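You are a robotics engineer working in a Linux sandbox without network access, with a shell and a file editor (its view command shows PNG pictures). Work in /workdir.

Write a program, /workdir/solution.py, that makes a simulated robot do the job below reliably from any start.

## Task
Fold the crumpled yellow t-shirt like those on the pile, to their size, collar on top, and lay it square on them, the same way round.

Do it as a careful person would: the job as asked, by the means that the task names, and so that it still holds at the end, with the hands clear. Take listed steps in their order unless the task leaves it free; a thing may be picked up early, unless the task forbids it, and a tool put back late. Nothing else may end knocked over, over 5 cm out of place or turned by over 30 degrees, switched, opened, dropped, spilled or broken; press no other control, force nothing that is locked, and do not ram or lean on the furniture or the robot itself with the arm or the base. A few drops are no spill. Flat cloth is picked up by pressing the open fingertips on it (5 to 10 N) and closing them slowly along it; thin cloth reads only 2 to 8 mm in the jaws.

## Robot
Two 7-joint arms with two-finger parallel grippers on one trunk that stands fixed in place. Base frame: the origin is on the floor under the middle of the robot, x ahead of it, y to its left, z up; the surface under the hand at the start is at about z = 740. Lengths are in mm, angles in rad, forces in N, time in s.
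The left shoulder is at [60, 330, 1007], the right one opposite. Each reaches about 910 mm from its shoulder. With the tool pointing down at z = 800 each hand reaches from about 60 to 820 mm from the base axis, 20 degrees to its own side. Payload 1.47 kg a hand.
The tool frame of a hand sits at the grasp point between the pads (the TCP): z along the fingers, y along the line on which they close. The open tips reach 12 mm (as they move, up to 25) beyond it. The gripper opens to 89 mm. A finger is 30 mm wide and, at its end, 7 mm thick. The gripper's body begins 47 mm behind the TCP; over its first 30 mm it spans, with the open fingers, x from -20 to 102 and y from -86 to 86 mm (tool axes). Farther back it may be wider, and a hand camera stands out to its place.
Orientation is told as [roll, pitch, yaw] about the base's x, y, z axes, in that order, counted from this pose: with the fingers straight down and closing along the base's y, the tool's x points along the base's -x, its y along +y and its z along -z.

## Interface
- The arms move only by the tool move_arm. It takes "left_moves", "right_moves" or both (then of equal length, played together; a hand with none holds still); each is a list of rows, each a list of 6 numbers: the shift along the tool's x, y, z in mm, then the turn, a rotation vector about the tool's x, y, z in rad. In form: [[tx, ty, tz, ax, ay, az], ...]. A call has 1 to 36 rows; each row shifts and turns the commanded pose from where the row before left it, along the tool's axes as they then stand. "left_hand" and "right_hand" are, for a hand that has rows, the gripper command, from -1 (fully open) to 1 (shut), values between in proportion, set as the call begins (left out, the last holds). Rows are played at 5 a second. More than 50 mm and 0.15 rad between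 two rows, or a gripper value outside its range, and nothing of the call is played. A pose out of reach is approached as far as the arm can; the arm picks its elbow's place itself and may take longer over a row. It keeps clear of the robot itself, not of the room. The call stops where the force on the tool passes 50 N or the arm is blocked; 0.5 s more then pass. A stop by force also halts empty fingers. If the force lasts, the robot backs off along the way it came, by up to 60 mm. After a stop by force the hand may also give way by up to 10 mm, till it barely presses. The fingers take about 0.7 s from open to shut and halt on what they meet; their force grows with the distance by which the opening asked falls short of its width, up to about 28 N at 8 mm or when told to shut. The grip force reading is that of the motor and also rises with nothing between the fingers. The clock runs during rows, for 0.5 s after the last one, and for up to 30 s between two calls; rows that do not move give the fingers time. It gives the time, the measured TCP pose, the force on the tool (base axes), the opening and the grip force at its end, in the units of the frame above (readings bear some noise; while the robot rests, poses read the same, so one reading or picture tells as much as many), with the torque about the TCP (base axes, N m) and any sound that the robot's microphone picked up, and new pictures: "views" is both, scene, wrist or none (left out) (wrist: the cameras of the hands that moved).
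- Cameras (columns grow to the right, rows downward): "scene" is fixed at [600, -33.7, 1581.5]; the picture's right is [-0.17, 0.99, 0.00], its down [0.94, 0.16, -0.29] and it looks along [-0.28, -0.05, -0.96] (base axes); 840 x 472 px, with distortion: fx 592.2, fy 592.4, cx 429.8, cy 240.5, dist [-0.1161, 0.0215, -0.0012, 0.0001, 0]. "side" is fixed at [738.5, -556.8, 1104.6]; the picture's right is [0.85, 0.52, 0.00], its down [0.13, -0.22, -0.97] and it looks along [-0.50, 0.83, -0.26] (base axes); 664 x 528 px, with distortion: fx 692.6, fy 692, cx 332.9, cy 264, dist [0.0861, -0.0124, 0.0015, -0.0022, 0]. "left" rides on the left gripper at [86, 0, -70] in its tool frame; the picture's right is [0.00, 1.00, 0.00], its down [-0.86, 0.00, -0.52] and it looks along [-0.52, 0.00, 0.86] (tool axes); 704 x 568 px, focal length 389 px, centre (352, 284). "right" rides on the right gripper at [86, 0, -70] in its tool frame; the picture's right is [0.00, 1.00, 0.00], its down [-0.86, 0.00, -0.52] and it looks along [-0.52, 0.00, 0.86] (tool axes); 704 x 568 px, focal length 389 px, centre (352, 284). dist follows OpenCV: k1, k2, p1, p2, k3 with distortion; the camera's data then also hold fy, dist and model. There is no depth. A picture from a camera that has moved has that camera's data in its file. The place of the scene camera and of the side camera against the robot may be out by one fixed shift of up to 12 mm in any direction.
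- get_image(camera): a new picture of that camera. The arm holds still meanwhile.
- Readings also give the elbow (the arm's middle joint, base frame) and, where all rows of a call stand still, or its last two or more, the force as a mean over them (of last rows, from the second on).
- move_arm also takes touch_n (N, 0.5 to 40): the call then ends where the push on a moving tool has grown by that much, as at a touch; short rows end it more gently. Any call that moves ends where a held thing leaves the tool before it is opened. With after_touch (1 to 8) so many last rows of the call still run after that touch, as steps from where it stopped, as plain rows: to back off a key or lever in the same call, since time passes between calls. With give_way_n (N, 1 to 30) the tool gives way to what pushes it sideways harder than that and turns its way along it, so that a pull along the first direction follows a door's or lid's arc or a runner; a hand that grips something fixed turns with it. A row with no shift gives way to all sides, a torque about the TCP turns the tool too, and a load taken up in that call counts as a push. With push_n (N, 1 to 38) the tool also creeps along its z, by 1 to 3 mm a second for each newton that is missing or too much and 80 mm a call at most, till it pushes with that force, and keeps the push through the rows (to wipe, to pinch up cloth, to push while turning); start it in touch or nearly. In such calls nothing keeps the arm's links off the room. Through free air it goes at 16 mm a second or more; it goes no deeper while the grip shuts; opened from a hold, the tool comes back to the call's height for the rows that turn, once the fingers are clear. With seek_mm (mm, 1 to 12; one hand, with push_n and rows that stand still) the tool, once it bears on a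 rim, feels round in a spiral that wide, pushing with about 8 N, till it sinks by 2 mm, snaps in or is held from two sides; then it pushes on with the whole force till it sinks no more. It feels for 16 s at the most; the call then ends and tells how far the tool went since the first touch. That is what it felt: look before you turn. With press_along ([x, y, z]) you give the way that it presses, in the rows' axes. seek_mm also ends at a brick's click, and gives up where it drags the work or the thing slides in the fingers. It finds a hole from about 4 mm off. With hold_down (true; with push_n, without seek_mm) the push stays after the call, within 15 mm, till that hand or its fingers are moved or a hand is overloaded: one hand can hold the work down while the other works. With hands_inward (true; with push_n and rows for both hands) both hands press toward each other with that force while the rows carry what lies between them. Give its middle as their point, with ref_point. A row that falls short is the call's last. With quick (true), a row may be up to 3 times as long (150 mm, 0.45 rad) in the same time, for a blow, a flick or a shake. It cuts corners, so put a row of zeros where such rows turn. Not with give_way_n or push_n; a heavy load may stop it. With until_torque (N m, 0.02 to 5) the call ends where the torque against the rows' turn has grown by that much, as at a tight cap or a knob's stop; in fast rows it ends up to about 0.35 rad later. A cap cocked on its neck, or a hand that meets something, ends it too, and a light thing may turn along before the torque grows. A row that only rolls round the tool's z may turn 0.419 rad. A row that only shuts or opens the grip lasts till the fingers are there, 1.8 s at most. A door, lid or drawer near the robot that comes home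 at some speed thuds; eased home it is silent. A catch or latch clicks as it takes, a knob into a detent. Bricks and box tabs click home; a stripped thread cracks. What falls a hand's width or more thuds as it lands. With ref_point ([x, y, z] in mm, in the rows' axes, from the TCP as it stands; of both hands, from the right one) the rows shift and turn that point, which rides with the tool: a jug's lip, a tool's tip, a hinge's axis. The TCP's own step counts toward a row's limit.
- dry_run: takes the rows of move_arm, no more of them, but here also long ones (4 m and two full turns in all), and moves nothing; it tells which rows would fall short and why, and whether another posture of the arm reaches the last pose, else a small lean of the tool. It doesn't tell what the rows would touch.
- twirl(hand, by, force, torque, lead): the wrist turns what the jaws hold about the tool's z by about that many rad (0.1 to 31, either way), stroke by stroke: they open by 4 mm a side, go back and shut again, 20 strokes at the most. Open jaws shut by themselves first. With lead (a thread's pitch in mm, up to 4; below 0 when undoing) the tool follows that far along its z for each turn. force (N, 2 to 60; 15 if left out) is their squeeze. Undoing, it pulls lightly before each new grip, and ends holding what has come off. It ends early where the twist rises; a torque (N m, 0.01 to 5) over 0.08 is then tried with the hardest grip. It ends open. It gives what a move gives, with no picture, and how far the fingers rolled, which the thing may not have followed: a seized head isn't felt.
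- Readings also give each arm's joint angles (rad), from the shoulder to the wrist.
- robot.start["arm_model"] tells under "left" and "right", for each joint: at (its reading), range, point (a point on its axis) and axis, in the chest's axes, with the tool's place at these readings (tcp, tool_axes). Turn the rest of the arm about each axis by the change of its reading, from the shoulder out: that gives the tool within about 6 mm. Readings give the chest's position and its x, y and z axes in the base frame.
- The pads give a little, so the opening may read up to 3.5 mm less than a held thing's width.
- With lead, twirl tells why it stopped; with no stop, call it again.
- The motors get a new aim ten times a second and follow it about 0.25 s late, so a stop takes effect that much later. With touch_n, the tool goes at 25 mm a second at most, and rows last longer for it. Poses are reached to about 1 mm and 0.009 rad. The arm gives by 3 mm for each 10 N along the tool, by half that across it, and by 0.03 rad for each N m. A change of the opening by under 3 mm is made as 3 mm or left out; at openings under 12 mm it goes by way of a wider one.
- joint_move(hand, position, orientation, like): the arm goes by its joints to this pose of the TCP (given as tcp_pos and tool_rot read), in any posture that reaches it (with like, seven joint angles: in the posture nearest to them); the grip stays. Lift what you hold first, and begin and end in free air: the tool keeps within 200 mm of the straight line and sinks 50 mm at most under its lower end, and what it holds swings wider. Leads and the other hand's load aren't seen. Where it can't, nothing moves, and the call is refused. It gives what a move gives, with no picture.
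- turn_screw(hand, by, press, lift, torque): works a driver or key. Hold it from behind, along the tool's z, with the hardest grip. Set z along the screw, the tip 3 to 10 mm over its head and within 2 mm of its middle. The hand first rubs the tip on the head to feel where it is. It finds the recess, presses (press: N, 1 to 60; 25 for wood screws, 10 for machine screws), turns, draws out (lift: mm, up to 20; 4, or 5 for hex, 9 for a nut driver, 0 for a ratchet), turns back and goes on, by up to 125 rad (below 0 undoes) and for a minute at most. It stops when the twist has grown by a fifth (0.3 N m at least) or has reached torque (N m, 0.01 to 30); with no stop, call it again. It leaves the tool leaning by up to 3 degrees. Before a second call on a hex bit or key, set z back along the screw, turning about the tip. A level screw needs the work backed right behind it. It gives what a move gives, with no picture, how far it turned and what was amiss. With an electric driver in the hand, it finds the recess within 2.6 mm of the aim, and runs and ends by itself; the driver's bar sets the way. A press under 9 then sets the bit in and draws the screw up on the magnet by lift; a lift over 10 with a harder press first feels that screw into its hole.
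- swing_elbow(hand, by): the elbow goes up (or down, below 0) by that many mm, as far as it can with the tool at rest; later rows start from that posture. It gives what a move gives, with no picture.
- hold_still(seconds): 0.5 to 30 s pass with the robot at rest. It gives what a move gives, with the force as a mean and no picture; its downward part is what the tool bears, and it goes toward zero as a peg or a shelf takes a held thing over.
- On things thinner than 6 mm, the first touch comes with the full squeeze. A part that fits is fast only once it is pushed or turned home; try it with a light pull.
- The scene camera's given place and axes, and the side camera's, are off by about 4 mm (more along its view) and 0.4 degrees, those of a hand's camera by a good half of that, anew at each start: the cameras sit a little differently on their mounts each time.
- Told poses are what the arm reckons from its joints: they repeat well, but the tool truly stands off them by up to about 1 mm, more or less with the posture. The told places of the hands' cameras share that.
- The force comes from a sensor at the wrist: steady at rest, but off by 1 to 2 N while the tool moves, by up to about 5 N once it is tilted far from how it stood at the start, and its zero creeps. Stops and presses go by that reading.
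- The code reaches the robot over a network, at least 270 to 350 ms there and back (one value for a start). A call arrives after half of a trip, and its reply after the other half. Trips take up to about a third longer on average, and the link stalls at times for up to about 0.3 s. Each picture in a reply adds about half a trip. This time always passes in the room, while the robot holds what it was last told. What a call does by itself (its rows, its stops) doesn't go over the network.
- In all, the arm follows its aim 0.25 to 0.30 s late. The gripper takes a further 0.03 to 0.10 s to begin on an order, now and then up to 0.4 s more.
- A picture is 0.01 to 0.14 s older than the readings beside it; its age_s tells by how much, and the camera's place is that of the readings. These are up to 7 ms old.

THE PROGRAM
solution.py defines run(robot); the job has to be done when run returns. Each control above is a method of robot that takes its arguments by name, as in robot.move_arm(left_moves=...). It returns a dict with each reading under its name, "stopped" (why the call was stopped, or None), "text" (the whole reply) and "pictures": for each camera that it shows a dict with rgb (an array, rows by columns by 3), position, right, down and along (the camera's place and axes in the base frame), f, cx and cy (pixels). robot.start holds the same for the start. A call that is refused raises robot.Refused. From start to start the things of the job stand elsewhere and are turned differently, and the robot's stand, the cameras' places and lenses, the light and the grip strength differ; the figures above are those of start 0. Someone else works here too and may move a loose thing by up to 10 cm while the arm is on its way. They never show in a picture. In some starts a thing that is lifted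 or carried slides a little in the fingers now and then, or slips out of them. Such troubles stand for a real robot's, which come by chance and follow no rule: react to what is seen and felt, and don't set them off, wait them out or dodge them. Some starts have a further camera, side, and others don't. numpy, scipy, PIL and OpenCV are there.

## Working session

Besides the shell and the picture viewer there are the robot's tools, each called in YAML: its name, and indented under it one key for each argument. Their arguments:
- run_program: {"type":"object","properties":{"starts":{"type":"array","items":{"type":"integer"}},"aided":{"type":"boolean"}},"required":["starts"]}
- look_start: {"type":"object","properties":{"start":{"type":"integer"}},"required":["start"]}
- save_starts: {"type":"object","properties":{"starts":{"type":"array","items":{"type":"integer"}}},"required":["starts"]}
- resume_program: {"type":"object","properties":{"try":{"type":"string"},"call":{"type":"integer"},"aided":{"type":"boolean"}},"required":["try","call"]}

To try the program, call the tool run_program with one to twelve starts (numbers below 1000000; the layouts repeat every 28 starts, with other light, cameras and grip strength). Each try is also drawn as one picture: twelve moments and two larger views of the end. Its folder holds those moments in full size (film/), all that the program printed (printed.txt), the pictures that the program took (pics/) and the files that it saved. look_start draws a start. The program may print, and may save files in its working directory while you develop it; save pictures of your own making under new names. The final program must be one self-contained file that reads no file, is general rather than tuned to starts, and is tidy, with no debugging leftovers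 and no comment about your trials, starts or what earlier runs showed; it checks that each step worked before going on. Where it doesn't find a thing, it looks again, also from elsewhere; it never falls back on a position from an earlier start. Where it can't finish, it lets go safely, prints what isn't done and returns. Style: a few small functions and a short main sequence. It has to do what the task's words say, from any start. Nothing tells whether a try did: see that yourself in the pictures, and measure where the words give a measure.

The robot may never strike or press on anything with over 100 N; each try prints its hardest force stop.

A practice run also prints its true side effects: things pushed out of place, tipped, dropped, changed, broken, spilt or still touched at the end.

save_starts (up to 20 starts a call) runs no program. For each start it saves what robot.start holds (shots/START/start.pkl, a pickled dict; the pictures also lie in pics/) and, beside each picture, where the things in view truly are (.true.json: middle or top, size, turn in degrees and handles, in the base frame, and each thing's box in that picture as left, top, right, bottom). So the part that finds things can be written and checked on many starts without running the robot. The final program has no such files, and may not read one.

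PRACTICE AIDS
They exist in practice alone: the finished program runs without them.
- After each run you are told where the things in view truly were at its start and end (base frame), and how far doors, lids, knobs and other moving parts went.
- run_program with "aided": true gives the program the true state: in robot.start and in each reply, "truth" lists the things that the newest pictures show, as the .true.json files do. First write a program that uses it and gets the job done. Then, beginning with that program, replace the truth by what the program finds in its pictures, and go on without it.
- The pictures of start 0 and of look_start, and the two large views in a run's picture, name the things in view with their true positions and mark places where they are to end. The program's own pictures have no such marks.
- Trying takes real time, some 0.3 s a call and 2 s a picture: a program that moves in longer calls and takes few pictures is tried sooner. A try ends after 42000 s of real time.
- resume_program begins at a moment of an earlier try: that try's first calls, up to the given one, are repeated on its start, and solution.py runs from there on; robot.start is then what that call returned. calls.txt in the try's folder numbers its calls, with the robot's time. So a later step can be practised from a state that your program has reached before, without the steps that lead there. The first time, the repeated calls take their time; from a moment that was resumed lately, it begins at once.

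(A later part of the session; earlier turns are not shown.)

View /tmp/f.png

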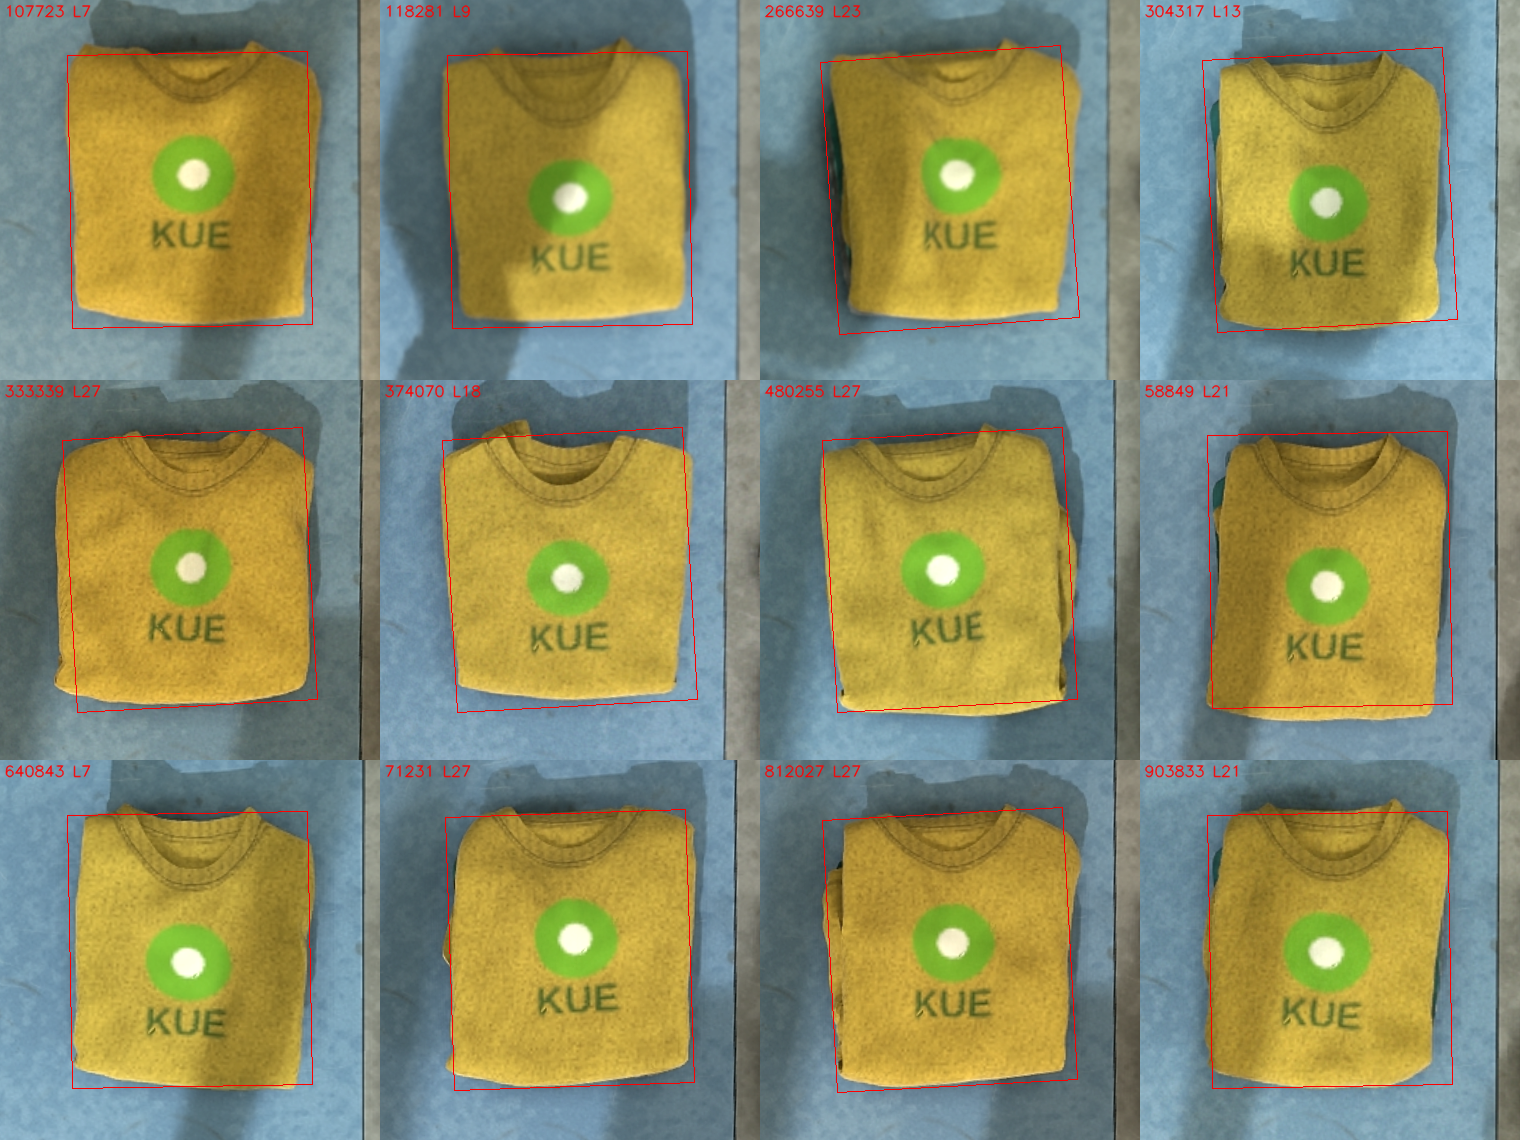

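```bash
cd /workdir && wc solution.py && cat solution.py
```

```text
  757  4922 36885 solution.py
"""Folds the crumpled t-shirt and lays it on the pile.

The shirt is hung by its sleeves and laid out back up, lifted by the hem till the collar falls
open, folded at both sides and in half, and then carried by that fold onto the pile, which turns
it collar up. A hand's pose is [x, y, z of the fingertips, heading, lean, roll]: the fingers
close across the heading, lean points them along it and roll to its left.
"""
import cv2
import numpy as np
from scipy import ndimage, optimize
from scipy.spatial.transform import Rotation

PI = np.pi
ATTEMPTS = 7
HANDS = ("left", "right")
SIDE = {"left": 1, "right": -1}
FLIP = np.diag([1.0, -1.0, -1.0])
TABLE = 740.0
PILE_HEIGHT = 41.0
FINGERTIP = 25.0
CELL = 2.0
GRID = np.float32(np.stack(np.meshgrid(np.arange(100, 1160, CELL), np.arange(-900, 900, CELL), indexing="ij"), -1))
# The shirt's pattern, along it from the collar and across it from the middle, and half the size of a folded one.
LENGTH, HALF_WIDTH, SLEEVE, SHOULDER = 475, 169, 260, ((-10, 50), (10, 100), (36, 150))
HALF_FOLDED = np.array([122, 108])
# The path on which hanging cloth is laid down taut: share of the way left, share of the height.
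LAY = np.array([(1.0, 1.04), (0.79, 0.93), (0.54, 0.70), (0.29, 0.38), (0.10, 0.11)])


class Setback(Exception):
    """A step didn't work."""


class Rumpled(Setback):
    """The shirt is spread out the right way round, but not flat."""


class Untidy(Setback):
    """The shirt is on the pile, but not as it should be."""


# ---- Geometry

def unit(angle):
    return np.array([np.cos(angle), np.sin(angle)])


def bearing(vector):
    return float(np.arctan2(vector[1], vector[0]))


def nearest(angle, to, period=2 * PI):
    return angle + period * np.round((to - angle) / period)


def place(frame, points):
    """Points given in a frame (x, y, turn) on the table, in the base frame."""
    return np.asarray(points, float) @ np.array([unit(frame[2]), unit(frame[2] + PI / 2)]) + frame[:2]


def within(frame, points):
    """The reverse of place."""
    return (points - frame[:2]) @ np.array([unit(frame[2]), unit(frame[2] + PI / 2)]).T


def pose(xy, height, heading=0.0, lean=0.0, roll=0.0):
    return np.array([*xy, TABLE + height, heading, lean, roll], float)


def shifted(p, xy=(0, 0), up=0.0, tilt=(0, 0)):
    """The pose moved, and its fingers tilted towards a direction on the table."""
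    return p + [*xy, up, 0, unit(p[3]) @ tilt, unit(p[3] + PI / 2) @ tilt]


def turned(p, by):
    """The pose with another heading, the fingers pointing as before."""
    return np.array([*p[:3], p[3] + by, *within(np.array([0, 0, by]), p[4:])])


def tool(p):
    """The TCP and the tool's axes."""
    axes = Rotation.from_euler("ZXY", [p[3], p[5], -p[4]]).as_matrix() @ FLIP
    return p[:3] - FINGERTIP * axes[:, 2], axes


def attitude(axes):
    heading, roll, pitch = Rotation.from_matrix(axes @ FLIP).as_euler("ZXY")
    return heading, -pitch, roll


def outward(hand, xy):
    return bearing([xy[0] - 60, xy[1] - 330 * SIDE[hand]])


def spare_reach(hand, p):
    """How far the arm is from being stretched out or cramped."""
    tcp, axes = tool(p)
    wrist = tcp - 247 * axes[:, 2] - [60, 330 * SIDE[hand], 1007]
    along = wrist @ axes[:, 2]
    return min(649 - np.hypot(along, np.linalg.norm(wrist - along * axes[:, 2]) - 76), np.hypot(*wrist[:2]) - 190)


def reachable(hand, p, free=(4, 5)):
    """The pose, tilted just so far that the arm is neither stretched nor cramped."""
    p, margin = p.copy(), np.clip(0.25 * (p[2] - TABLE) - 4, 10, 32)
    p[3] = np.clip(p[3], outward(hand, p) - 2.85, outward(hand, p) + 2.85)
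    for _ in range(40):
        now = spare_reach(hand, p)
        if now > margin - 0.5:
            break
        slope = np.array([100 * (spare_reach(hand, p + 0.01 * np.eye(6)[i]) - now) * (i in free) for i in range(6)])
        size = np.linalg.norm(slope)
        if size < 25:
            break
        p += min((margin - now) / size, 0.05) * slope / size
    return p


def pinch_pose(hand, xy, heading, lean=0.0):
    """Both fingertips on the table; far out, the hand turns a little so that leaning gains reach."""
    towards = nearest(outward(hand, xy), heading) - heading
    for give in np.arange(0, 0.65, 0.1):
        p = reachable(hand, pose(xy, 8, heading + np.clip(towards, -give, give), lean), free=(4,))
        if spare_reach(hand, p) > 9 and p[4] < max(lean, 0.5) + give + 0.01:
            break
    return shifted(p, up=15 * abs(np.sin(p[4])))


def view_pose(hand, target, apart, lean):
    """The hand's camera high over the table, looking at it from the hand's own side."""
    aim = np.array([target[0], target[1] + SIDE[hand] * apart, TABLE])
    for k in np.arange(0, 1, 0.04):
        camera = (1 - k) * (aim + [0, 0, 590]) + k * np.array([400, SIDE[hand] * 250, 1200])
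        axes = Rotation.align_vectors([aim - camera], [[0, 0, -1]])[0].as_matrix() @ tool(pose((0, 0), 0, -SIDE[hand] * PI / 2, lean))[1]
        p = np.array([*(camera - axes @ [86, 0, -70 - FINGERTIP]), *attitude(axes)])
        if spare_reach(hand, p) > 25:
            break
    return p


def subdivide(paths, steps, turn):
    """Paths (hands x stations x 6) with stations put in, so that no row is too long."""
    stations, limits = [paths[:, 0]], []
    for a, b, step in zip(paths.swapaxes(0, 1), paths.swapaxes(0, 1)[1:], steps):
        swing = max(Rotation.from_matrix(tool(p)[1].T @ tool(q)[1]).magnitude() for p, q in zip(a, b))
        swing = max(swing, np.linalg.norm((b - a)[:, 3:], axis=1).max())
        way = np.linalg.norm((b - a)[:, :3], axis=1).max() + FINGERTIP * np.linalg.norm((b - a)[:, 4:], axis=1).max()
        n = int(np.ceil(max(way / step, swing / turn, 0.5)))
        stations += list(np.linspace(a, b, n + 1)[1:])
        limits += [step] * n
    return np.stack(stations, 1), np.array(limits)


def rows(path):
    frames = [tool(p) for p in path]
    return [[*map(float, a.T @ (q - p)), *map(float, Rotation.from_matrix(a.T @ b).as_rotvec())]
            for (p, a), (q, b) in zip(frames, frames[1:])]


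# ---- The arms

class Arms:
    def __init__(self, robot):
        self.robot, self.read, self.at, self.holding = robot, dict(robot.start), {}, set()
        for hand in HANDS:
            self.sync(hand)

    def sync(self, hand):
        axes = Rotation.from_euler("xyz", self.read[hand + "_tool_rot"]).as_matrix() @ np.diag([-1.0, 1.0, -1.0])
        tip = self.read[hand + "_tcp_pos"] + FINGERTIP * axes[:, 2]
        heading, lean, roll = attitude(axes)
        wound = outward(hand, tip) + SIDE[hand] * self.read[hand + "_joint angles"][6]
        self.at[hand] = np.array([*tip, nearest(heading, wound), lean, roll])

    def move(self, goals, step=48, rest=0, opening=None, **options):
        """Takes each hand through its pose or poses, and checks that it still has what it held."""
        paths, pace = np.array([[self.at[hand], *np.atleast_2d(goal)] for hand, goal in goals.items()]), 3 if "quick" in options else 1
        paths, steps = subdivide(paths, [step * pace] * (paths.shape[1] - 1), 0.125 * pace)
        paths = np.array([[p if np.allclose(p, path[0]) else reachable(hand, p) for p in path] for hand, path in zip(goals, paths)])
        paths = subdivide(paths, np.minimum(1.25 * steps, 49.5 * pace), 0.148 * pace)[0]
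        paths = np.concatenate([paths] + [paths[:, -1:]] * rest, 1)
        if opening is not None:
            options.update({hand + "_hand": 1 - 2 * opening / 89 for hand in goals})
        for first in range(0, paths.shape[1] - 1, 36):
            parts = dict(zip(goals, paths[:, first:first + 37]))
            try:
                reply = self.robot.move_arm(**{hand + "_moves": rows(part) for hand, part in parts.items()}, **options)
            except self.robot.Refused:
                return False
            self.read.update(reply)
            off = {hand: np.linalg.norm(tool(part[-1])[0] - reply[hand + "_tcp_pos"]) for hand, part in parts.items()}
            for hand, part in parts.items():
                self.at[hand] = part[-1]
                if reply["stopped"] or "push_n" in options or off[hand] > 6:
                    self.sync(hand)
            if any(reply[hand + "_opening"] < 0.5 for hand in self.holding):
                raise Setback("the shirt slipped from the fingers")
            if reply["stopped"] or max(off.values()) > 15:
                return False
        return True

    def stay(self, hands, count, **options):
        self.move({hand: self.at[hand] for hand in hands}, rest=count - 1, **options)

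    def twisted(self, hand):
        joints = self.read[hand + "_joint angles"]
        return abs(joints[2]) > 1.2 or abs(joints[4]) > 1.6 or abs(joints[0] + SIDE[hand] * outward(hand, self.at[hand])) > 1.1

    def unwind(self, hand, p):
        """Goes to the pose by the joints, elbow up."""
        p = reachable(hand, p)
        (tcp, axes), out = tool(p), outward(hand, p)
        try:
            self.read.update(self.robot.joint_move(
                hand=hand, position=tcp.tolist(), like=[-SIDE[hand] * out, 0.2, 0, 1.5, 0, 1.3, float(SIDE[hand] * (p[3] - out))],
                orientation=Rotation.from_matrix(axes @ np.diag([-1.0, 1.0, -1.0])).as_euler("xyz").tolist()))
        except self.robot.Refused:
            return
        self.sync(hand)

    def go(self, poses, **options):
        """Moves empty hands through the air; an arm that twists itself up or falls short goes by its joints."""
        for hand in filter(self.twisted, poses):
            self.unwind(hand, poses[hand])
        arrived = self.move(poses, **options)
        astray = [hand for hand in poses if self.twisted(hand) or not arrived]
        for hand in astray:
            self.unwind(hand, poses[hand])
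        if astray:
            self.move(poses)

    def pinch(self, poses, width, push=6):
        """Presses the open fingertips on the cloth and shuts them; a hand that missed tries wider."""
        for attempt in range(2):
            self.go({hand: shifted(p, up=30 if attempt else 80) for hand, p in poses.items()}, opening=width + 12 * attempt)
            self.move(poses)
            for _ in range(3):
                self.stay(poses, 3, push_n=push)
                if all(self.read[hand + "_ft_force"][2] > 0.5 * push for hand in poses):
                    break
            self.stay(poses, 1, push_n=push, opening=0)
            self.holding |= {hand for hand in poses if self.read[hand + "_opening"] > 1}
            poses = {hand: p for hand, p in poses.items() if hand not in self.holding}
            if not poses:
                return
        raise Setback("the fingers didn't catch the cloth")

    def release(self, hands, width=30, stroke=None):
        """Opens the fingers and draws them out, stroking the cloth's edge flat if asked."""
        self.holding -= set(hands)
        self.stay(hands, 1, opening=width)
        out = {hand: shifted(self.at[hand], stroke, 8) if stroke is not None else
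               self.at[hand] - [*(45 * tool(self.at[hand])[1][:, 2]), 0, 0, 0] for hand in hands}
        self.move({hand: [p, shifted(p, up=60)] for hand, p in out.items()})

    def look(self, target, hands=HANDS, apart=150, lean=0.33):
        self.go({hand: view_pose(hand, target, apart, lean) for hand in hands}, opening=89)
        pictures = [self.robot.get_image(camera=hand)["pictures"][hand] for hand in hands]
        return pictures


class Hold:
    """Both hands on one taut line of the cloth, moved as one."""

    def __init__(self, arms, slack=0.0):
        left, right = arms.at["left"][:2], arms.at["right"][:2]
        self.arms, self.middle, self.width = arms, (left + right) / 2, np.linalg.norm(left - right) - slack
        self.turn = nearest(bearing(left - right) - PI / 2, 0)
        self.grips = {hand: arms.at[hand][3:5] - (self.turn, 0) for hand in HANDS}

    def station(self, hand, middle, height, turn=0.0, tilt=0.0):
        heading, lean = self.grips[hand]
        p = pose(middle + SIDE[hand] * self.width / 2 * unit(turn + PI / 2), height, turn + heading, lean)
        return shifted(p, tilt=tilt * unit(turn))

    def carry(self, stations, **options):
        paths = {hand: [self.station(hand, *s) for s in stations] for hand in HANDS}
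        self.arms.move(paths, **options)
        if any(np.linalg.norm(self.arms.at[hand][:3] - paths[hand][-1][:3]) > 60 for hand in HANDS):
            raise Setback("the arms stopped short")


# ---- Seeing

def colours(picture, height):
    """What lies where on a level plane, by its colour against the mat, which is the bluest thing in view."""
    ray = np.dstack([GRID, np.full(GRID.shape[:2], TABLE + height)]) - picture["position"]
    depth = np.maximum(ray @ picture["along"], 1)
    column, row = (np.float32(picture[c] + picture["f"] * (ray @ picture[axis]) / depth) for c, axis in (("cx", "right"), ("cy", "down")))
    rgb = cv2.remap(cv2.GaussianBlur(picture["rgb"], (0, 0), 0.7), column, row, cv2.INTER_LINEAR)
    r, g, b = np.moveaxis(np.log(np.float32(rgb) + 6), -1, 0)
    tint, seen = np.dstack([(r + g) / 2 - b, g - r]), rgb.max(-1) > 20
    tints = tint[rgb.max(-1) >= 0.2 * rgb.max()]
    mat = np.median(tints[np.argsort(tints @ (1, 0.5))[:len(tints) // 10 + 1]], 0)
    for _ in range(3):
        off = np.linalg.norm(tints - mat, axis=1)
        mat = np.median(tints[off < off.min() + 0.1], 0)
    warm, green = np.moveaxis(tint - mat, -1, 0)
    printed = (warm > 0.64) & (green > -0.08)
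    return {"shirt": (warm > 0.68) & (green < -0.18) | printed, "print": printed,
            "pile": (green > 0.19) & (green / 2 + warm > -0.05) & (warm < 0.45), "mat": seen & (warm < 0.15) & (np.abs(green) < 0.14)}


def patch(pictures, kind, height, region=True):
    """The largest patch of one kind that no picture shows to be something lower."""
    views = [colours(picture, height) for picture in pictures]
    lower = {"shirt": ("mat", "pile"), "pile": ("mat",)}.get(kind, ())
    mask = np.any([v[kind] for v in views], 0) & ~np.any([v[other] for v in views for other in lower], 0) & region
    mask = cv2.morphologyEx(cv2.medianBlur(np.uint8(mask), 3), cv2.MORPH_CLOSE, np.ones((3, 3), np.uint8))
    contours = cv2.findContours(mask, cv2.RETR_EXTERNAL, cv2.CHAIN_APPROX_NONE)[0]
    filled = np.zeros_like(mask)
    if contours:
        cv2.drawContours(filled, [max(contours, key=cv2.contourArea)], 0, 1, -1)
    if filled.sum() * CELL ** 2 < 8000:
        raise Setback(f"the {kind} isn't to be seen")
    return filled > 0


def showing(pictures, kind, height, region):
    """The area of one kind that shows in the region."""
    return max((colours(picture, height)[kind] & region).sum() * CELL ** 2 for picture in pictures)


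def tip(points, score, inset=18):
    """Where to pinch the point of the outline that scores highest, and the way it points."""
    end = points[np.argmax(score)]
    way = bearing(end - points[np.linalg.norm(points - end, axis=1) < 55].mean(0))
    return end - inset * unit(way), way
< truncated lines 330-460 >
... ahead, height in ((400, 362), (310, 290), (210, 210), (108, 115), (37, 36), (0, 14))]
    hold = Hold(arms)
    hold.grips = {hand: (nearest(PI / 2, heading, PI), 0) for hand, (heading, _) in hold.grips.items()}
    hold.width = np.clip(hold.width, 230, 430)
    arms.move({hand: [shifted(arms.at[hand], up=70 * (hand == "right")), hold.station(hand, end + (290, 0), 375)] for hand in HANDS})
    arms.move({hand: shifted(arms.at[hand], (0, SIDE[hand] * (560 - hold.width) / 2)) for hand in HANDS}, step=5, touch_n=3)
    hold.width = Hold(arms, 5).width
    hold.carry(descent, step=40)
    arms.release(HANDS)


def lift_hem(arms, room, mask, body):
    """Swings the hem up so that the top of the shirt, which lies folded back, flips open; lays it down again."""
    fold = np.clip(min(reach_along(mask, body, at)[0] for at in (50, -50)), 100, 200)
    corners = {hand: (reach_along(mask, body, SIDE[hand] * 148)[1] - 21, SIDE[hand] * 148) for hand in HANDS}
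    arms.pinch({hand: pinch_pose(hand, place(body, corners[hand]), body[2], 0.2) for hand in HANDS}, 32)
    hold, end = Hold(arms, -2), room.collar + (LENGTH - 20, 0)
    top, height = place(body, (fold - 50, 0)), (LENGTH - 45 - min(fold, 140)) / LAY[0, 1]
    rise = [(hold.middle + left * (top - hold.middle), 8 + high * height, hold.turn) for left, high in LAY[::-1]]
    hold.carry(rise[:2], step=35)
    hold.carry(rise[2:], rest=2, quick=True)
    hold.carry([(end + left * (top - end), high * height, left * hold.turn) for left, high in LAY[1:]] + [(end, 14)], step=35)
    arms.release(HANDS)


def survey(arms, room):
    """The spread shirt's outline, its frame, how far its hem misses the pattern, and whether its print shows."""
    def find(pictures):
        mask = patch(pictures, "shirt", 4, room.clear)
        return mask, *find_body(mask, 0), showing(pictures, "print", 4, mask) > 1500

    return room.search(find, room.collar + (250, 0))


def open_out(arms, room):
    """Lays the shirt out by its sleeves and lifts its hem till it lies flat, back up; returns its outline and frame."""
    for last in (False, False, True):
        lay_out(arms, room)
        mask, body, miss, _ = survey(arms, room)
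        if miss < 8 or last:
            break
        take_sleeves(arms, mask)
    for leeway in (24, 45):
        if miss > 8:
            raise Setback("the shirt didn't spread out")
        if abs(body[2]) > 0.4:
            raise Rumpled("the hem lies askew")
        lift_hem(arms, room, mask, body)
        mask, body, miss, printed = survey(arms, room)
        tuck = max(reach_along(mask, body, side * across)[0] - along for along, across in SHOULDER for side in (1, -1))
        sleeve = min(reach_across(mask, body, side, 0, 280) for side in (1, -1))
        if printed and tuck < 70:
            raise Setback("the shirt lies front up")
        if miss < 6 and tuck < leeway and sleeve > HALF_WIDTH + 25:
            return mask, find_body(mask, body[2], 240)[0]
    raise Rumpled("the shirt doesn't lie flat")


def arc(p, line, out, share, rise, tilt=0.0):
    """The pose after that share of half a turn about a fold line; out points from the line to the pose."""
    radius, angle = (p[:2] - line) @ out, share * PI
    p = turned(p, 2 * share * (nearest(bearing(out) + PI / 2, p[3], PI) - p[3]))
    tilt -= share * place([0, 0, p[3]], p[4:]) @ out
    p = shifted(p, radius * (np.cos(angle) - 1) * out, tilt=tilt * out)
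    p[2] = TABLE + 8 + 0.85 * radius * np.sin(angle) + (rise - 8) * share
    return p


def swing(p, body, side, half, shares, tilt):
    """The poses that turn a side of the shirt over, so that half is left of its width."""
    return [arc(p, place(body, (0, side * half)), side * unit(body[2] + PI / 2), share, 24, tilt * share) for share in shares]


def corner_pose(hand, mask, body, side):
    """Where the hand pinches the side's edge, as near to the hem as it reaches with ease."""
    for along in (450, 435, 420):
        edge = reach_across(mask, body, side, along - 12, along + 12)
        p = pinch_pose(hand, place(body, (along, side * (edge - 18))), body[2], 0.1)
        if p[4] < 0.6:
            break
    return p


def shoulder_lag(room, body, side):
    """How far the shoulders have stayed behind as the shirt was drawn to that side, seen by the free hand."""
    mask = room.shirt(place(body, (300, 0)), hands=[HANDS[side > 0]])
    shoulders = place(find_body(mask, body[2], 240, [-side])[0], (100, 0))
    return np.clip(-side * within(body, shoulders)[1], -5, 40)


def fold_side(arms, room, mask, body, side, half, drag):
    """Turns one side over by its sleeve and, if in reach, its hem corner, after drawing the shirt that far to this side."""
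    near, far = HANDS[::side]
    out, aside = side * unit(body[2] + PI / 2), pose(place(body, (330, -side * 330)), 300, body[2], 0.3)
    points = GRID[mask][within(body, GRID[mask])[:, 0] < 230]
    sleeve = tip(points, points @ (out - 0.3 * unit(body[2])), 25)[0]
    grips = {near: pinch_pose(near, sleeve, body[2], np.interp(sleeve[0], (300, 400, 500), (0, 0.25, 0.6))), far: corner_pose(far, mask, body, side)}
    if grips[far][4] > 0.6 and not drag:
        del grips[far]
        arms.go({far: aside})
    arms.pinch(grips, 36, 7.5)
    curled = 0 if drag else max(SLEEVE - reach_across(mask, body, side, 0, 280), 0)
    shares, half, grip = np.linspace(0.15, 1, 8), half - 0.15 * curled - 10 * (far not in grips), arms.at[near]
    paths = {near: swing(grip, body, side, half, np.clip(shares, 0.25, 0.75), -0.25), far: swing(arms.at[far], body, side, 100, shares, 0.7)}
    arms.move({hand: [paths[hand][0]] + [shifted(p, drag * out) for p in paths[hand]] for hand in grips}, step=25)
    if far in grips:
        arms.release([far])
        arms.go({far: aside})
    if drag:
        grip, body = shifted(grip, drag * out), body + [*(drag * out), 0]
        half -= 0.8 * (shoulder_lag(room, body, side) - 6)
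    arms.move({near: swing(grip, body, side, half, (0.87, 1), 0.55)}, step=25)
    arms.release([near], stroke=-25 * out)
    return body


def fold_corner(arms, mask, body, side):
    """Turns a hem corner over that still lies open."""
    hand = HANDS[side < 0]
    arms.pinch({hand: corner_pose(hand, mask, body, side)}, 36, 7.5)
    arms.move({hand: swing(arms.at[hand], body, side, 80, np.linspace(0.15, 1, 8), 0.7)}, step=25)
    arms.release([hand])


def fold_sides(arms, room, mask, body):
    first = -1 if body[1] > -10 else 1
    goal, half = np.clip(first * 45, room.pile[1] + 290, room.left - 185), 120
    for side, drag in ((first, max(first * (goal - body[1]), 0)), (-first, 0)):
        body = fold_side(arms, room, mask, body, side, half, drag)
        for tries in range(3):
            mask = room.shirt(place(body, (LENGTH / 2, 0)), 8)
            if side == first:
                body = find_body(mask, body[2], 240, [-side])[0]
            if reach_across(mask, body, side, 380, LENGTH) < HALF_FOLDED[1] + 15:
                break
            if tries == 2:
                raise Setback("a hem corner didn't fold over")
            fold_corner(arms, mask, body, side)
        bulge = reach_across(mask, body, side, 0, 380) - HALF_FOLDED[1]
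        if bulge > 38:
            raise Setback("a sleeve didn't fold over")
        half -= 0.6 * (bulge - 5)
    return mask, body


def fold_half(arms, mask, body):
    """Turns the hem over onto the collar."""
    body, edges = centre_line(mask, body, 70, LENGTH - 25)
    arms.pinch({hand: pinch_pose(hand, place(body, (LENGTH - 22, edge - SIDE[hand] * 24)), body[2] - SIDE[hand] * PI / 2, 0.55)
                for hand, edge in zip(HANDS, edges[-1])}, 38, 7)
    line, out, start = place(body, (263, 0)), unit(body[2]), dict(arms.at)
    arms.move({hand: [arc(start[hand], line, out, share, 46) for share in np.linspace(0, 1, 9)[1:]] for hand in HANDS}, step=25)
    arms.release(HANDS)
    return body


def slide_pile(arms, room, by):
    """Nudges the pile sideways by its foot, with the open fingers; to the right they reach in under what lies on it."""
    way, skew, lean, height, contact = (1, -0.06, 0, -5, 131) if by > 0 else (-1, 0.11, 0.5, -1, 108)
    start, end = (pose(room.pile[:2] + (0, y - way * contact), height, way * PI / 2 + skew, lean) for y in (-45 * way, by))
    arms.go({"right": shifted(start, up=140)}, opening=89)
    arms.move({"right": start})
    for left in np.arange(0, abs(by), 80)[::-1]:
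        for back in (0, 25):
            arms.move({"right": shifted(end, (0, -way * (left + back)))}, step=14)
    for up in (0, 140):
        arms.move({"right": shifted(end, (0, -way * 45), up)})
    room.pile, room.slid = room.pile + (0, by, 0), room.slid + by


def fetch_pile(arms, room, body):
    """Slides the pile towards the packet if the left hand would have to tilt far to reach over it."""
    def tilt(shift):
        p = reachable("left", pose(room.pile[:2] + (167, 72 + shift), 310, -PI / 2, 0.64))
        return p[5] if spare_reach("left", p) > 0 else PI

    arms.go({"left": view_pose("left", (450, max(room.pile[1] + 400, 0)), 150, 0.33)})
    room.find_pile(room.pile[:2])
    gap = place(body, (130, 0))[1] - room.pile[1] - 2 * HALF_FOLDED[1] - 30
    if tilt(0) > 0.85 and gap > 10:
        slide_pile(arms, room, next((shift for shift in np.arange(0, gap, 10) if tilt(shift) < 0.45), gap))
        room.find_pile(room.pile[:2])


def return_pile(arms, room):
    if room.slid:
        slide_pile(arms, room, -room.slid)


def stack(arms, room, body):
    """Lifts the packet by its fold and lays it on the pile from the far edge to the near one."""
    mask = room.shirt(place(body, (160, 0)), 15)
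    spine = np.percentile(within(body, GRID[mask])[:, 0], 99)
    body, edges = centre_line(mask, body, 80, spine - 15)
    grips = {hand: place(body, (spine - 12, edge - inset)) for hand, edge, inset in zip(HANDS, edges[-1], (30, -22))}
    arms.go({"right": pose(grips["right"] - (60, 100), 260, 0.3 - PI / 2)})
    arms.pinch({hand: pinch_pose(hand, grips[hand], body[2] - PI / 2, lean) for hand, lean in zip(HANDS, (0.42, -0.1))}, 44, 7)
    hold, drop = Hold(arms, -3), (spine + 2 * HALF_FOLDED[0]) / 2 - 10
    hold.carry([(hold.middle - back * unit(body[2]), height, hold.turn) for back, height in ((20, 90), (60, 190), (100, 310))], step=30, rest=2)
    hold.grips["left"] += (0, 0.22)

    def station(left, height):
        return place(room.pile, (258 * left - 89, edges[-1].mean())), PILE_HEIGHT + height, room.pile[2], 0.7 * (1 - left)

    hold.carry([station(1, 268)], step=30, rest=3)
    hold.carry([station(left, max(8 + high * drop, 40)) for left, high in LAY] + [station(0, 32)], step=25)
    arms.release(HANDS, 36)
    arms.move({"left": shifted(arms.at["left"], (0, 100), 80)})


def inspect_side(arms, room):
    """Checks at a slant, as the left hand withdraws, that the corner folded last doesn't hang down the pile's side."""
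    mask = room.shirt(room.pile[:2], PILE_HEIGHT, hands=["left"], apart=520, lean=1.0)
    arms.go({"left": pose((480, max(room.pile[1] + 550, 150)), 360, -PI / 2, 0.3)})
    if reach_across(mask, room.pile, 1, -150, 150) > HALF_FOLDED[1] + 30:
        raise Untidy("a corner hangs down beside the pile")


def inspect_pile(arms, room, leeway=0):
    """Checks that the packet covers the pile, front up, and has its size, and that nothing sticks out."""
    def find(pictures):
        height, around = PILE_HEIGHT + 12, np.linalg.norm(GRID - room.pile[:2], axis=-1) < 210
        return patch(pictures, "shirt", height, room.clear), *(showing(pictures, kind, height, around) for kind in ("print", "pile"))

    mask, printed, bare = room.search(find, room.pile[:2], hands=["right"], apart=0)
    outer, bulk = (np.percentile(within(room.pile, GRID[mask]), [share, 100 - share], 0) * [[-1], [1]] for share in (0.05, 3))
    over, sticking = outer - HALF_FOLDED, outer - bulk - 0.06 * HALF_FOLDED
    if np.abs(over).max() > 25 + leeway or bare > 6000:
        raise Untidy("the shirt doesn't lie square on the pile")
    if np.abs(over.sum(0)).max() > 25 + leeway / 3 or sticking.max() > 15 + leeway / 3 or printed < 2000:
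        raise Untidy("the shirt isn't folded like those on the pile")


def pat(arms, room):
    """Presses the packet flat with the fingertips, where the sleeves and the fold make it thick."""
    spots = [pose(place(room.pile, (along, side * across)), PILE_HEIGHT + 5, room.pile[2])
             for along, across in ((-95, 38), (-45, 22), (5, 22), (55, 22)) for side in (1, -1)]
    arms.go({"right": shifted(spots[0], up=120)}, opening=70)
    for p in spots:
        arms.move({"right": [shifted(p, up=55), p]}, step=20, rest=1)
        arms.move({"right": shifted(p, up=55)}, step=20)


def let_go(arms, room):
    """Frees the hands; a shirt that is held up is first trailed down onto the mat."""
    held = [hand for hand in arms.holding if arms.read[hand + "_opening"] > 0.5 and arms.at[hand][2] > TABLE + 30][:1]
    free, middle, arms.holding = [hand for hand in HANDS if hand not in held], room.collar + (200, 0), set()
    arms.release(free)
    for hand, other in zip(held, free):
        aside = SIDE[other] * max(SIDE[other] * middle[1] + 480, SIDE[other] * arms.at[other][1] + 100)
        arms.go({other: pose((400, aside), 360, 0, 0.2)})
        arms.move({hand: [shifted(arms.at[hand], up=max(TABLE + 300 - arms.at[hand][2], 0)),
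                          pose(middle - (0, 130), 420, 0, 0.6), pose(middle + (0, 130), 50, 0, 0.2)]}, step=40)
        arms.release([hand])


def take_off(arms, room):
    """Takes the shirt off the pile, for another go."""
    arms.pinch({"right": shifted(pinch_pose("right", place(room.pile, (70, -80)), 0), up=PILE_HEIGHT + 10)}, 44)
    let_go(arms, room)


def fold_and_stack(arms, room, setback):
    """One go at the job; after a setback it begins at the end of the shirt that is likeliest to be a free corner."""
    if isinstance(setback, Untidy):
        take_off(arms, room)
    if setback:
        take_ends(arms, room, (-0.5, 1 if isinstance(setback, Rumpled) else -1), 0)
    else:
        take_ends(arms, room, (0, 0.1), 0.8)
    mask, body = open_out(arms, room)
    mask, body = fold_sides(arms, room, mask, body)
    body = fold_half(arms, mask, body)
    fetch_pile(arms, room, body)
    stack(arms, room, body)
    inspect_side(arms, room)
    inspect_pile(arms, room)
    pat(arms, room)
    return_pile(arms, room)
    inspect_pile(arms, room, leeway=15)


def run(robot):
    arms, setback = Arms(robot), None
    try:
        room = Room(arms)
    except Setback as why:
        print(f"Not done, and nothing was touched: {why}.")
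        return
    for _ in range(ATTEMPTS):
        try:
            fold_and_stack(arms, room, setback)
            print("The shirt lies folded on the pile.")
            return
        except Setback as why:
            setback = why
            let_go(arms, room)
            return_pile(arms, room)
    print(f"Not done: {setback}.")
```

```bash
cd /workdir && python3 -c "
for s in [901658,377693,502088,483000,828728,97417,631067,706070,892069,860428]: print(s,s%28)
"; ls runs | grep -E "901658|377693|502088|483000|828728|97417|631067|706070|892069|860428"; sed -n 328,462p solution.py
```

```text
901658 2
377693 1
502088 20
483000 0
828728 12
97417 5
631067 3
706070 22
892069 17
860428 16
    return end - inset * unit(way), way


def trace(corners, step):
    corners = np.asarray(corners, float)
    return np.vstack([np.linspace(a, b, max(1, round(np.linalg.norm(b - a) / step)), endpoint=False) for a, b in zip(corners, corners[1:])])


def match(mask, edge, inner, about):
    """The frame, turned about so, in which a piece of the pattern lies on the outline, and each point's miss."""
    depth = CELL * (cv2.distanceTransform(np.uint8(mask), cv2.DIST_L2, 5) - cv2.distanceTransform(np.uint8(~mask), cv2.DIST_L2, 5))

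    def miss(points, order=1):
        return ndimage.map_coordinates(depth, np.moveaxis((points - GRID[0, 0]) / CELL, -1, 0), order=order, mode="nearest")

    rim, tries = GRID[mask & ~ndimage.binary_erosion(mask)][::3], []
    for turn in about + np.radians(np.arange(-30, 31, 3)):
        turned = place([0, 0, turn], np.vstack([edge, inner]))
        for k in (len(edge) // 4, 3 * len(edge) // 4):
            off = miss(rim[:, None] + (turned - turned[k]), 0)
            cost = np.minimum(np.abs(off[:, :len(edge)]), 20).mean(1) + 20 * (off[:, len(edge):] < 0).mean(1)
            tries.append((cost.min(), *(rim[cost.argmin()] - turned[k]), turn))
    best = min((optimize.least_squares(lambda f: miss(place(f, edge)), t[1:], loss="cauchy", f_scale=3, x_scale=[1, 1, 0.005])
                for t in sorted(tries)[:6]), key=lambda fit: fit.cost)
    return best.x, np.minimum(np.abs(best.fun), 30)


def find_body(mask, about, first=320, sides=(1, -1)):
    """The shirt's frame, from the hem and the open sides below first, and how far the outline misses."""
    edge = np.vstack([trace([(first, HALF_WIDTH), (LENGTH, HALF_WIDTH), (LENGTH, 0)], 12) * [1, side] for side in sides])
    frame, miss = match(mask, edge, [(u, side * v) for u in (260, 420) for v in (-60, 120) for side in sides], about)
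    return frame, miss.mean()


def reach_across(mask, body, side, first, last):
    """How far the cloth reaches to one side of the shirt's middle, between first and last along it."""
    along, across = within(body, GRID[mask]).T
    return np.max(side * across[(along > first) & (along < last)], initial=0)


def reach_along(mask, body, at):
    """Where along the shirt the cloth begins and ends, at that distance from its middle."""
    along, across = within(body, GRID[mask]).T
    cut = along[np.abs(across - at) < 10]
    return cut.min(initial=LENGTH), cut.max(initial=LENGTH - 30)


def centre_line(mask, frame, first, last):
    """The frame moved onto the middle of a strip, and the strip's edges from first to last."""
    inside, along = within(frame, GRID[mask]), np.linspace(first, last, 7)
    cuts = [inside[np.abs(inside[:, 0] - u) < 8, 1] for u in along]
    if not all(map(len, cuts)):
        raise Setback("the folds didn't come out as they should")
    edges = np.array([(cut.max(), cut.min()) for cut in cuts])
    slope, offset = np.polyfit(along, edges.mean(1), 1)
    return np.array([*place(frame, (0, offset)), frame[2] + slope]), edges - (offset + slope * along)[:, None]


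def find_pile(pictures):
    middle, size, angle = cv2.minAreaRect(GRID[patch(pictures, "pile", PILE_HEIGHT - 6)])
    if min(size) < 170 or max(size) > 280:
        raise Setback("the pile isn't to be seen whole")
    return np.array([*middle, nearest(np.radians(angle), 0, PI / 2)])


class Room:
    """Where the pile is, and where there is room on the mat."""

    def __init__(self, arms):
        self.arms, self.slid = arms, 0.0
        try:
            across = GRID[patch([arms.robot.start["pictures"][hand] for hand in HANDS], "shirt", 20)][:, 1].mean()
        except Setback:
            across = 0
        self.pile, mat = self.search(lambda pictures: (find_pile(pictures), patch(pictures, "mat", 0)), (520, across - 100))
        (self.near, right), (_, self.left) = np.percentile(GRID[mat], [0.3, 99.7], 0)
        self.clear = GRID[..., 1] > right - 30
        middle = np.clip(45, self.pile[1] + 400, self.left - 290)
        self.collar = np.array([max(self.near - 28, 270 - 0.3 * max(middle - 100, 0)), middle])

    def search(self, find, target, **view):
        """What find makes of new pictures of the target; where it fails, it gets some from other places."""
        for shift in (0, -180, 180):
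            try:
                return find(self.arms.look(np.add(target, (0, shift)), **view))
            except Setback as why:
                failure = why
        raise failure

    def shirt(self, target, height=4, **view):
        return self.search(lambda pictures: patch(pictures, "shirt", height, self.clear), target, **view)

    def find_pile(self, target):
        self.pile = self.search(find_pile, target, hands=["right"], apart=0)


# ---- The steps

def take_ends(arms, room, bias, slant):
    """Hangs the shirt by an outermost tip, trails it on the table and pinches the tail's end, or slant to the right of it."""
    points = GRID[room.shirt((room.near + 290, room.pile[1] + 450))]
    points = points[(points[:, 0] > room.near + 20) & (points[:, 1] > room.pile[1] + 160)]
    if not len(points):
        raise Untidy("the shirt lies in a heap on the pile")
    xy, way = tip(points, np.linalg.norm(points - points.mean(0), axis=1) + points @ bias)
    across = np.clip(-130, room.pile[1] + 290, room.left - 440)
    start, drag = np.array([max(room.near + 80, 320, 230 - 0.7 * across), across]), 0.6
    arms.go({"right": pose((380, min(start[1] - 330, xy[1] - 330, -300)), 360, 0.8, 0.2)})
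    arms.pinch({"left": pinch_pose("left", xy, nearest(way, 0))}, 40)
    arms.move({"left": [shifted(arms.at["left"], up=100), pose(start, 600, 0.1, 1)]}, rest=2)
    arms.move({"left": [pose(start + far * unit(drag), *rest) for far, *rest in ((185, 555, 0.4, 1), (370, 480, 0.6, 1), (560, 370, 0.2, 0.85))]}, step=40)
    points = GRID[room.shirt(start + 330 * unit(drag), hands=["right"], apart=230, lean=0.6)]
    xy, way = tip(points, points @ unit(drag + PI + slant))
    p = pinch_pose("right", xy, nearest(way, 0.8, PI), 0.25)
    arms.go({"right": shifted(p, (-40, -130), 130)})
    arms.pinch({"right": p}, 40)


def take_sleeves(arms, mask):
    """Pinches both sleeves of a shirt that was laid by a sleeve and a hem corner: one lies far out, one at the other end."""
    points = GRID[mask]
    side = max((1, -1), key=lambda side: np.max((points - np.median(points, 0)) @ (1, 0.7 * side)))
    tips = [tip(points, points @ towards) for towards in ((1, 0.7 * side), (-0.5, -side))]
    if np.ptp(points[:, 1]) < 445 or np.linalg.norm(tips[0][0] - tips[1][0]) < 340:
        raise Setback("the shirt didn't spread out")
    arms.pinch({hand: pinch_pose(hand, xy, way) for hand, (xy, way) in zip(HANDS[::side], tips)}, 40)


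def lay_out(arms, room):
    """Stretches the shirt between the hands and lays it down towards the robot."""
    end = np.array([max(room.collar[0] + 70, room.near + 80), room.collar[1]])
    descent = [(end + (ahead, 0), height) for ahead, height in ((400, 362), (310, 290), (210, 210), (108, 115), (37, 36), (0, 14))]
    hold = Hold(arms)
    hold.grips = {hand: (nearest(PI / 2, heading, PI), 0) for hand, (heading, _) in hold.grips.items()}
    hold.width = np.clip(hold.width, 230, 430)
```

run_program:
  starts: [901658,377693,502088,483000,828728,97417,631067,706070,892069,860428]

```text
start 901658: the program ran to its end; ended at 330 s after 130 calls; force stops 0; side effects: none; picture: runs/047_start901658/film.png
truly, at the start (base frame, mm): yellow t-shirt middle [632.0, 141.0, 766.0], its own corners (two of the hem, then the upper outer ends) [[574.0, 125.0, 746.0], [606.0, 168.0, 742.0], [638.0, 107.0, 741.0], [648.0, 287.0, 747.0]], the middle of its top edge [676.0, 175.0, 742.0], 21% lying open; folded teal t-shirt middle [541.0, -338.0, 771.0], turned -89.0 degrees
truly, at the end (base frame, mm): yellow t-shirt middle [532.0, -334.0, 793.0], its own corners (two of the hem, then the upper outer ends) [[637.0, -301.0, 793.0], [655.0, -381.0, 787.0], [580.0, -309.0, 800.0], [570.0, -322.0, 787.0]], the middle of its top edge [647.0, -336.0, 786.0], 27% lying open
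The shirt lies folded on the pile.

start 377693: the program ran to its end; ended at 311 s after 127 calls; force stops 0; side effects: none; picture: runs/047_start377693/film.png
truly, at the start (base frame, mm): yellow t-shirt middle [471.0, 67.0, 766.0], its own corners (two of the hem, then the upper outer ends) [[419.0, 37.0, 746.0], [439.0, 87.0, 742.0], [485.0, 35.0, 741.0], [450.0, 211.0, 747.0]], the middle of its top edge [506.0, 110.0, 742.0], 20% lying open; folded teal t-shirt middle [491.0, -338.0, 771.0], turned -89.0 degrees; folded grey t-shirt middle [489.0, -346.0, 750.0], turned -91.0 degrees
truly, at the end (base frame, mm): yellow t-shirt middle [488.0, -332.0, 795.0], its own corners (two of the hem, then the upper outer ends) [[607.0, -247.0, 782.0], [590.0, -365.0, 787.0], [526.0, -319.0, 791.0], [512.0, -337.0, 787.0]], the middle of its top edge [608.0, -340.0, 783.0], 27% lying open
The shirt lies folded on the pile.

start 502088: the program ran to its end; ended at 344 s after 146 calls; force stops 0; side effects: none; picture: runs/047_start502088/film.png
truly, at the start (base frame, mm): yellow t-shirt middle [475.0, -86.0, 766.0], its own corners (two of the hem, then the upper outer ends) [[434.0, -129.0, 746.0], [440.0, -75.0, 742.0], [498.0, -112.0, 741.0], [416.0, 48.0, 747.0]], the middle of its top edge [497.0, -34.0, 742.0], 21% lying open; folded teal t-shirt middle [491.0, -488.0, 771.0], turned -89.0 degrees; folded grey t-shirt middle [489.0, -496.0, 750.0], turned -91.0 degrees
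truly, at the end (base frame, mm): yellow t-shirt middle [504.0, -485.0, 794.0], its own corners (two of the hem, then the upper outer ends) [[595.0, -451.0, 786.0], [609.0, -550.0, 784.0], [559.0, -493.0, 793.0], [543.0, -469.0, 786.0]], the middle of its top edge [627.0, -483.0, 774.0], 27% lying open; folded teal t-shirt middle [502.0, -488.0, 771.0], turned -87.0 degrees
The shirt lies folded on the pile.

start 483000: the program ran to its end; ended at 350 s after 148 calls; force stops 0; side effects: none; picture: runs/047_start483000/film.png
truly, at the start (base frame, mm): yellow t-shirt middle [562.0, -3.0, 766.0], its own corners (two of the hem, then the upper outer ends) [[510.0, -34.0, 746.0], [530.0, 16.0, 742.0], [576.0, -35.0, 741.0], [540.0, 141.0, 747.0]], the middle of its top edge [596.0, 40.0, 742.0], 20% lying open
truly, at the end (base frame, mm): yellow t-shirt middle [486.0, -441.0, 795.0], its own corners (two of the hem, then the upper outer ends) [[583.0, -409.0, 786.0], [589.0, -494.0, 786.0], [519.0, -430.0, 802.0], [529.0, -439.0, 792.0]], the middle of its top edge [607.0, -445.0, 783.0], 28% lying open
The shirt lies folded on the pile.

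start 828728: the program ran to its end; ended at 305 s after 122 calls; force stops 0; side effects: none; picture: runs/047_start828728/film.png
truly, at the start (base frame, mm): yellow t-shirt middle [484.0, 50.0, 766.0], its own corners (two of the hem, then the upper outer ends) [[433.0, 19.0, 746.0], [452.0, 69.0, 742.0], [499.0, 18.0, 741.0], [461.0, 194.0, 747.0]], the middle of its top edge [518.0, 94.0, 742.0], 20% lying open; folded teal t-shirt middle [441.0, -338.0, 771.0], turned -89.0 degrees; folded grey t-shirt middle [439.0, -346.0, 750.0], turned -91.0 degrees
truly, at the end (base frame, mm): yellow t-shirt middle [437.0, -339.0, 793.0], its own corners (two of the hem, then the upper outer ends) [[557.0, -277.0, 784.0], [535.0, -397.0, 786.0], [459.0, -325.0, 793.0], [476.0, -345.0, 786.0]], the middle of its top edge [563.0, -329.0, 780.0], 29% lying open
The shirt lies folded on the pile.

start 97417: the program ran to its end; ended at 321 s after 130 calls; force stops 0; side effects: none; picture: runs/047_start97417/film.png
truly, at the start (base frame, mm): yellow t-shirt middle [496.0, 166.0, 766.0], its own corners (two of the hem, then the upper outer ends) [[440.0, 145.0, 746.0], [469.0, 191.0, 742.0], [505.0, 132.0, 741.0], [501.0, 312.0, 747.0]], the middle of its top edge [538.0, 202.0, 742.0], 20% lying open; folded teal t-shirt middle [491.0, -338.0, 771.0], turned -89.0 degrees; folded grey t-shirt middle [489.0, -346.0, 750.0], turned -91.0 degrees
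truly, at the end (base frame, mm): yellow t-shirt middle [488.0, -328.0, 794.0], its own corners (two of the hem, then the upper outer ends) [[567.0, -299.0, 784.0], [575.0, -363.0, 783.0], [542.0, -319.0, 790.0], [546.0, -304.0, 797.0]], the middle of its top edge [616.0, -335.0, 779.0], 28% lying open
The shirt lies folded on the pile.

start 631067: the program ran to its end; ended at 360 s after 155 calls; force stops 0; side effects: none; picture: runs/047_start631067/film.png
truly, at the start (base frame, mm): yellow t-shirt middle [516.0, -102.0, 766.0], its own corners (two of the hem, then the upper outer ends) [[456.0, -105.0, 746.0], [497.0, -70.0, 742.0], [513.0, -137.0, 741.0], [565.0, 35.0, 747.0]], the middle of its top edge [567.0, -80.0, 742.0], 20% lying open
truly, at the end (base frame, mm): yellow t-shirt middle [487.0, -540.0, 795.0], its own corners (two of the hem, then the upper outer ends) [[593.0, -504.0, 793.0], [589.0, -565.0, 785.0], [542.0, -594.0, 803.0], [546.0, -530.0, 794.0]], the middle of its top edge [600.0, -535.0, 783.0], 26% lying open; folded teal t-shirt middle [498.0, -542.0, 771.0], turned -87.0 degrees
The shirt lies folded on the pile.

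start 706070: the program ran to its end; ended at 310 s after 125 calls; force stops 0; side effects: none; picture: runs/047_start706070/film.png
truly, at the start (base frame, mm): yellow t-shirt middle [410.0, 160.0, 766.0], its own corners (two of the hem, then the upper outer ends) [[350.0, 157.0, 746.0], [391.0, 192.0, 742.0], [408.0, 125.0, 741.0], [458.0, 298.0, 747.0]], the middle of its top edge [461.0, 182.0, 742.0], 20% lying open; folded teal t-shirt middle [441.0, -288.0, 771.0], turned -89.0 degrees; folded grey t-shirt middle [439.0, -296.0, 750.0], turned -91.0 degrees
truly, at the end (base frame, mm): yellow t-shirt middle [427.0, -286.0, 794.0], its own corners (two of the hem, then the upper outer ends) [[541.0, -224.0, 786.0], [521.0, -313.0, 786.0], [476.0, -272.0, 793.0], [449.0, -290.0, 788.0]], the middle of its top edge [559.0, -290.0, 783.0], 28% lying open
The shirt lies folded on the pile.

start 892069: the program ran to its end; ended at 323 s after 133 calls; force stops 0; side effects: none; picture: runs/047_start892069/film.png
truly, at the start (base frame, mm): yellow t-shirt middle [553.0, 94.0, 766.0], its own corners (two of the hem, then the upper outer ends) [[509.0, 54.0, 746.0], [518.0, 107.0, 742.0], [574.0, 66.0, 741.0], [503.0, 231.0, 747.0]], the middle of its top edge [578.0, 144.0, 742.0], 20% lying open; folded teal t-shirt middle [441.0, -388.0, 771.0], turned -89.0 degrees; folded grey t-shirt middle [439.0, -396.0, 750.0], turned -91.0 degrees
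truly, at the end (base frame, mm): yellow t-shirt middle [434.0, -384.0, 794.0], its own corners (two of the hem, then the upper outer ends) [[538.0, -323.0, 785.0], [538.0, -418.0, 792.0], [472.0, -380.0, 796.0], [465.0, -394.0, 787.0]], the middle of its top edge [558.0, -394.0, 783.0], 27% lying open
The shirt lies folded on the pile.

start 860428: the program ran to its end; ended at 344 s after 145 calls; force stops 0; side effects: none; picture: runs/047_start860428/film.png
truly, at the start (base frame, mm): yellow t-shirt middle [561.0, 4.0, 766.0], its own corners (two of the hem, then the upper outer ends) [[502.0, -1.0, 746.0], [541.0, 35.0, 742.0], [560.0, -31.0, 741.0], [604.0, 144.0, 747.0]], the middle of its top edge [611.0, 29.0, 742.0], 20% lying open; folded teal t-shirt middle [541.0, -388.0, 771.0], turned -89.0 degrees; folded grey t-shirt middle [539.0, -396.0, 750.0], turned -91.0 degrees
truly, at the end (base frame, mm): yellow t-shirt middle [544.0, -378.0, 794.0], its own corners (two of the hem, then the upper outer ends) [[646.0, -341.0, 792.0], [633.0, -412.0, 795.0], [583.0, -401.0, 798.0], [602.0, -342.0, 792.0]], the middle of its top edge [665.0, -392.0, 782.0], 27% lying open
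The shirt lies folded on the pile.
```

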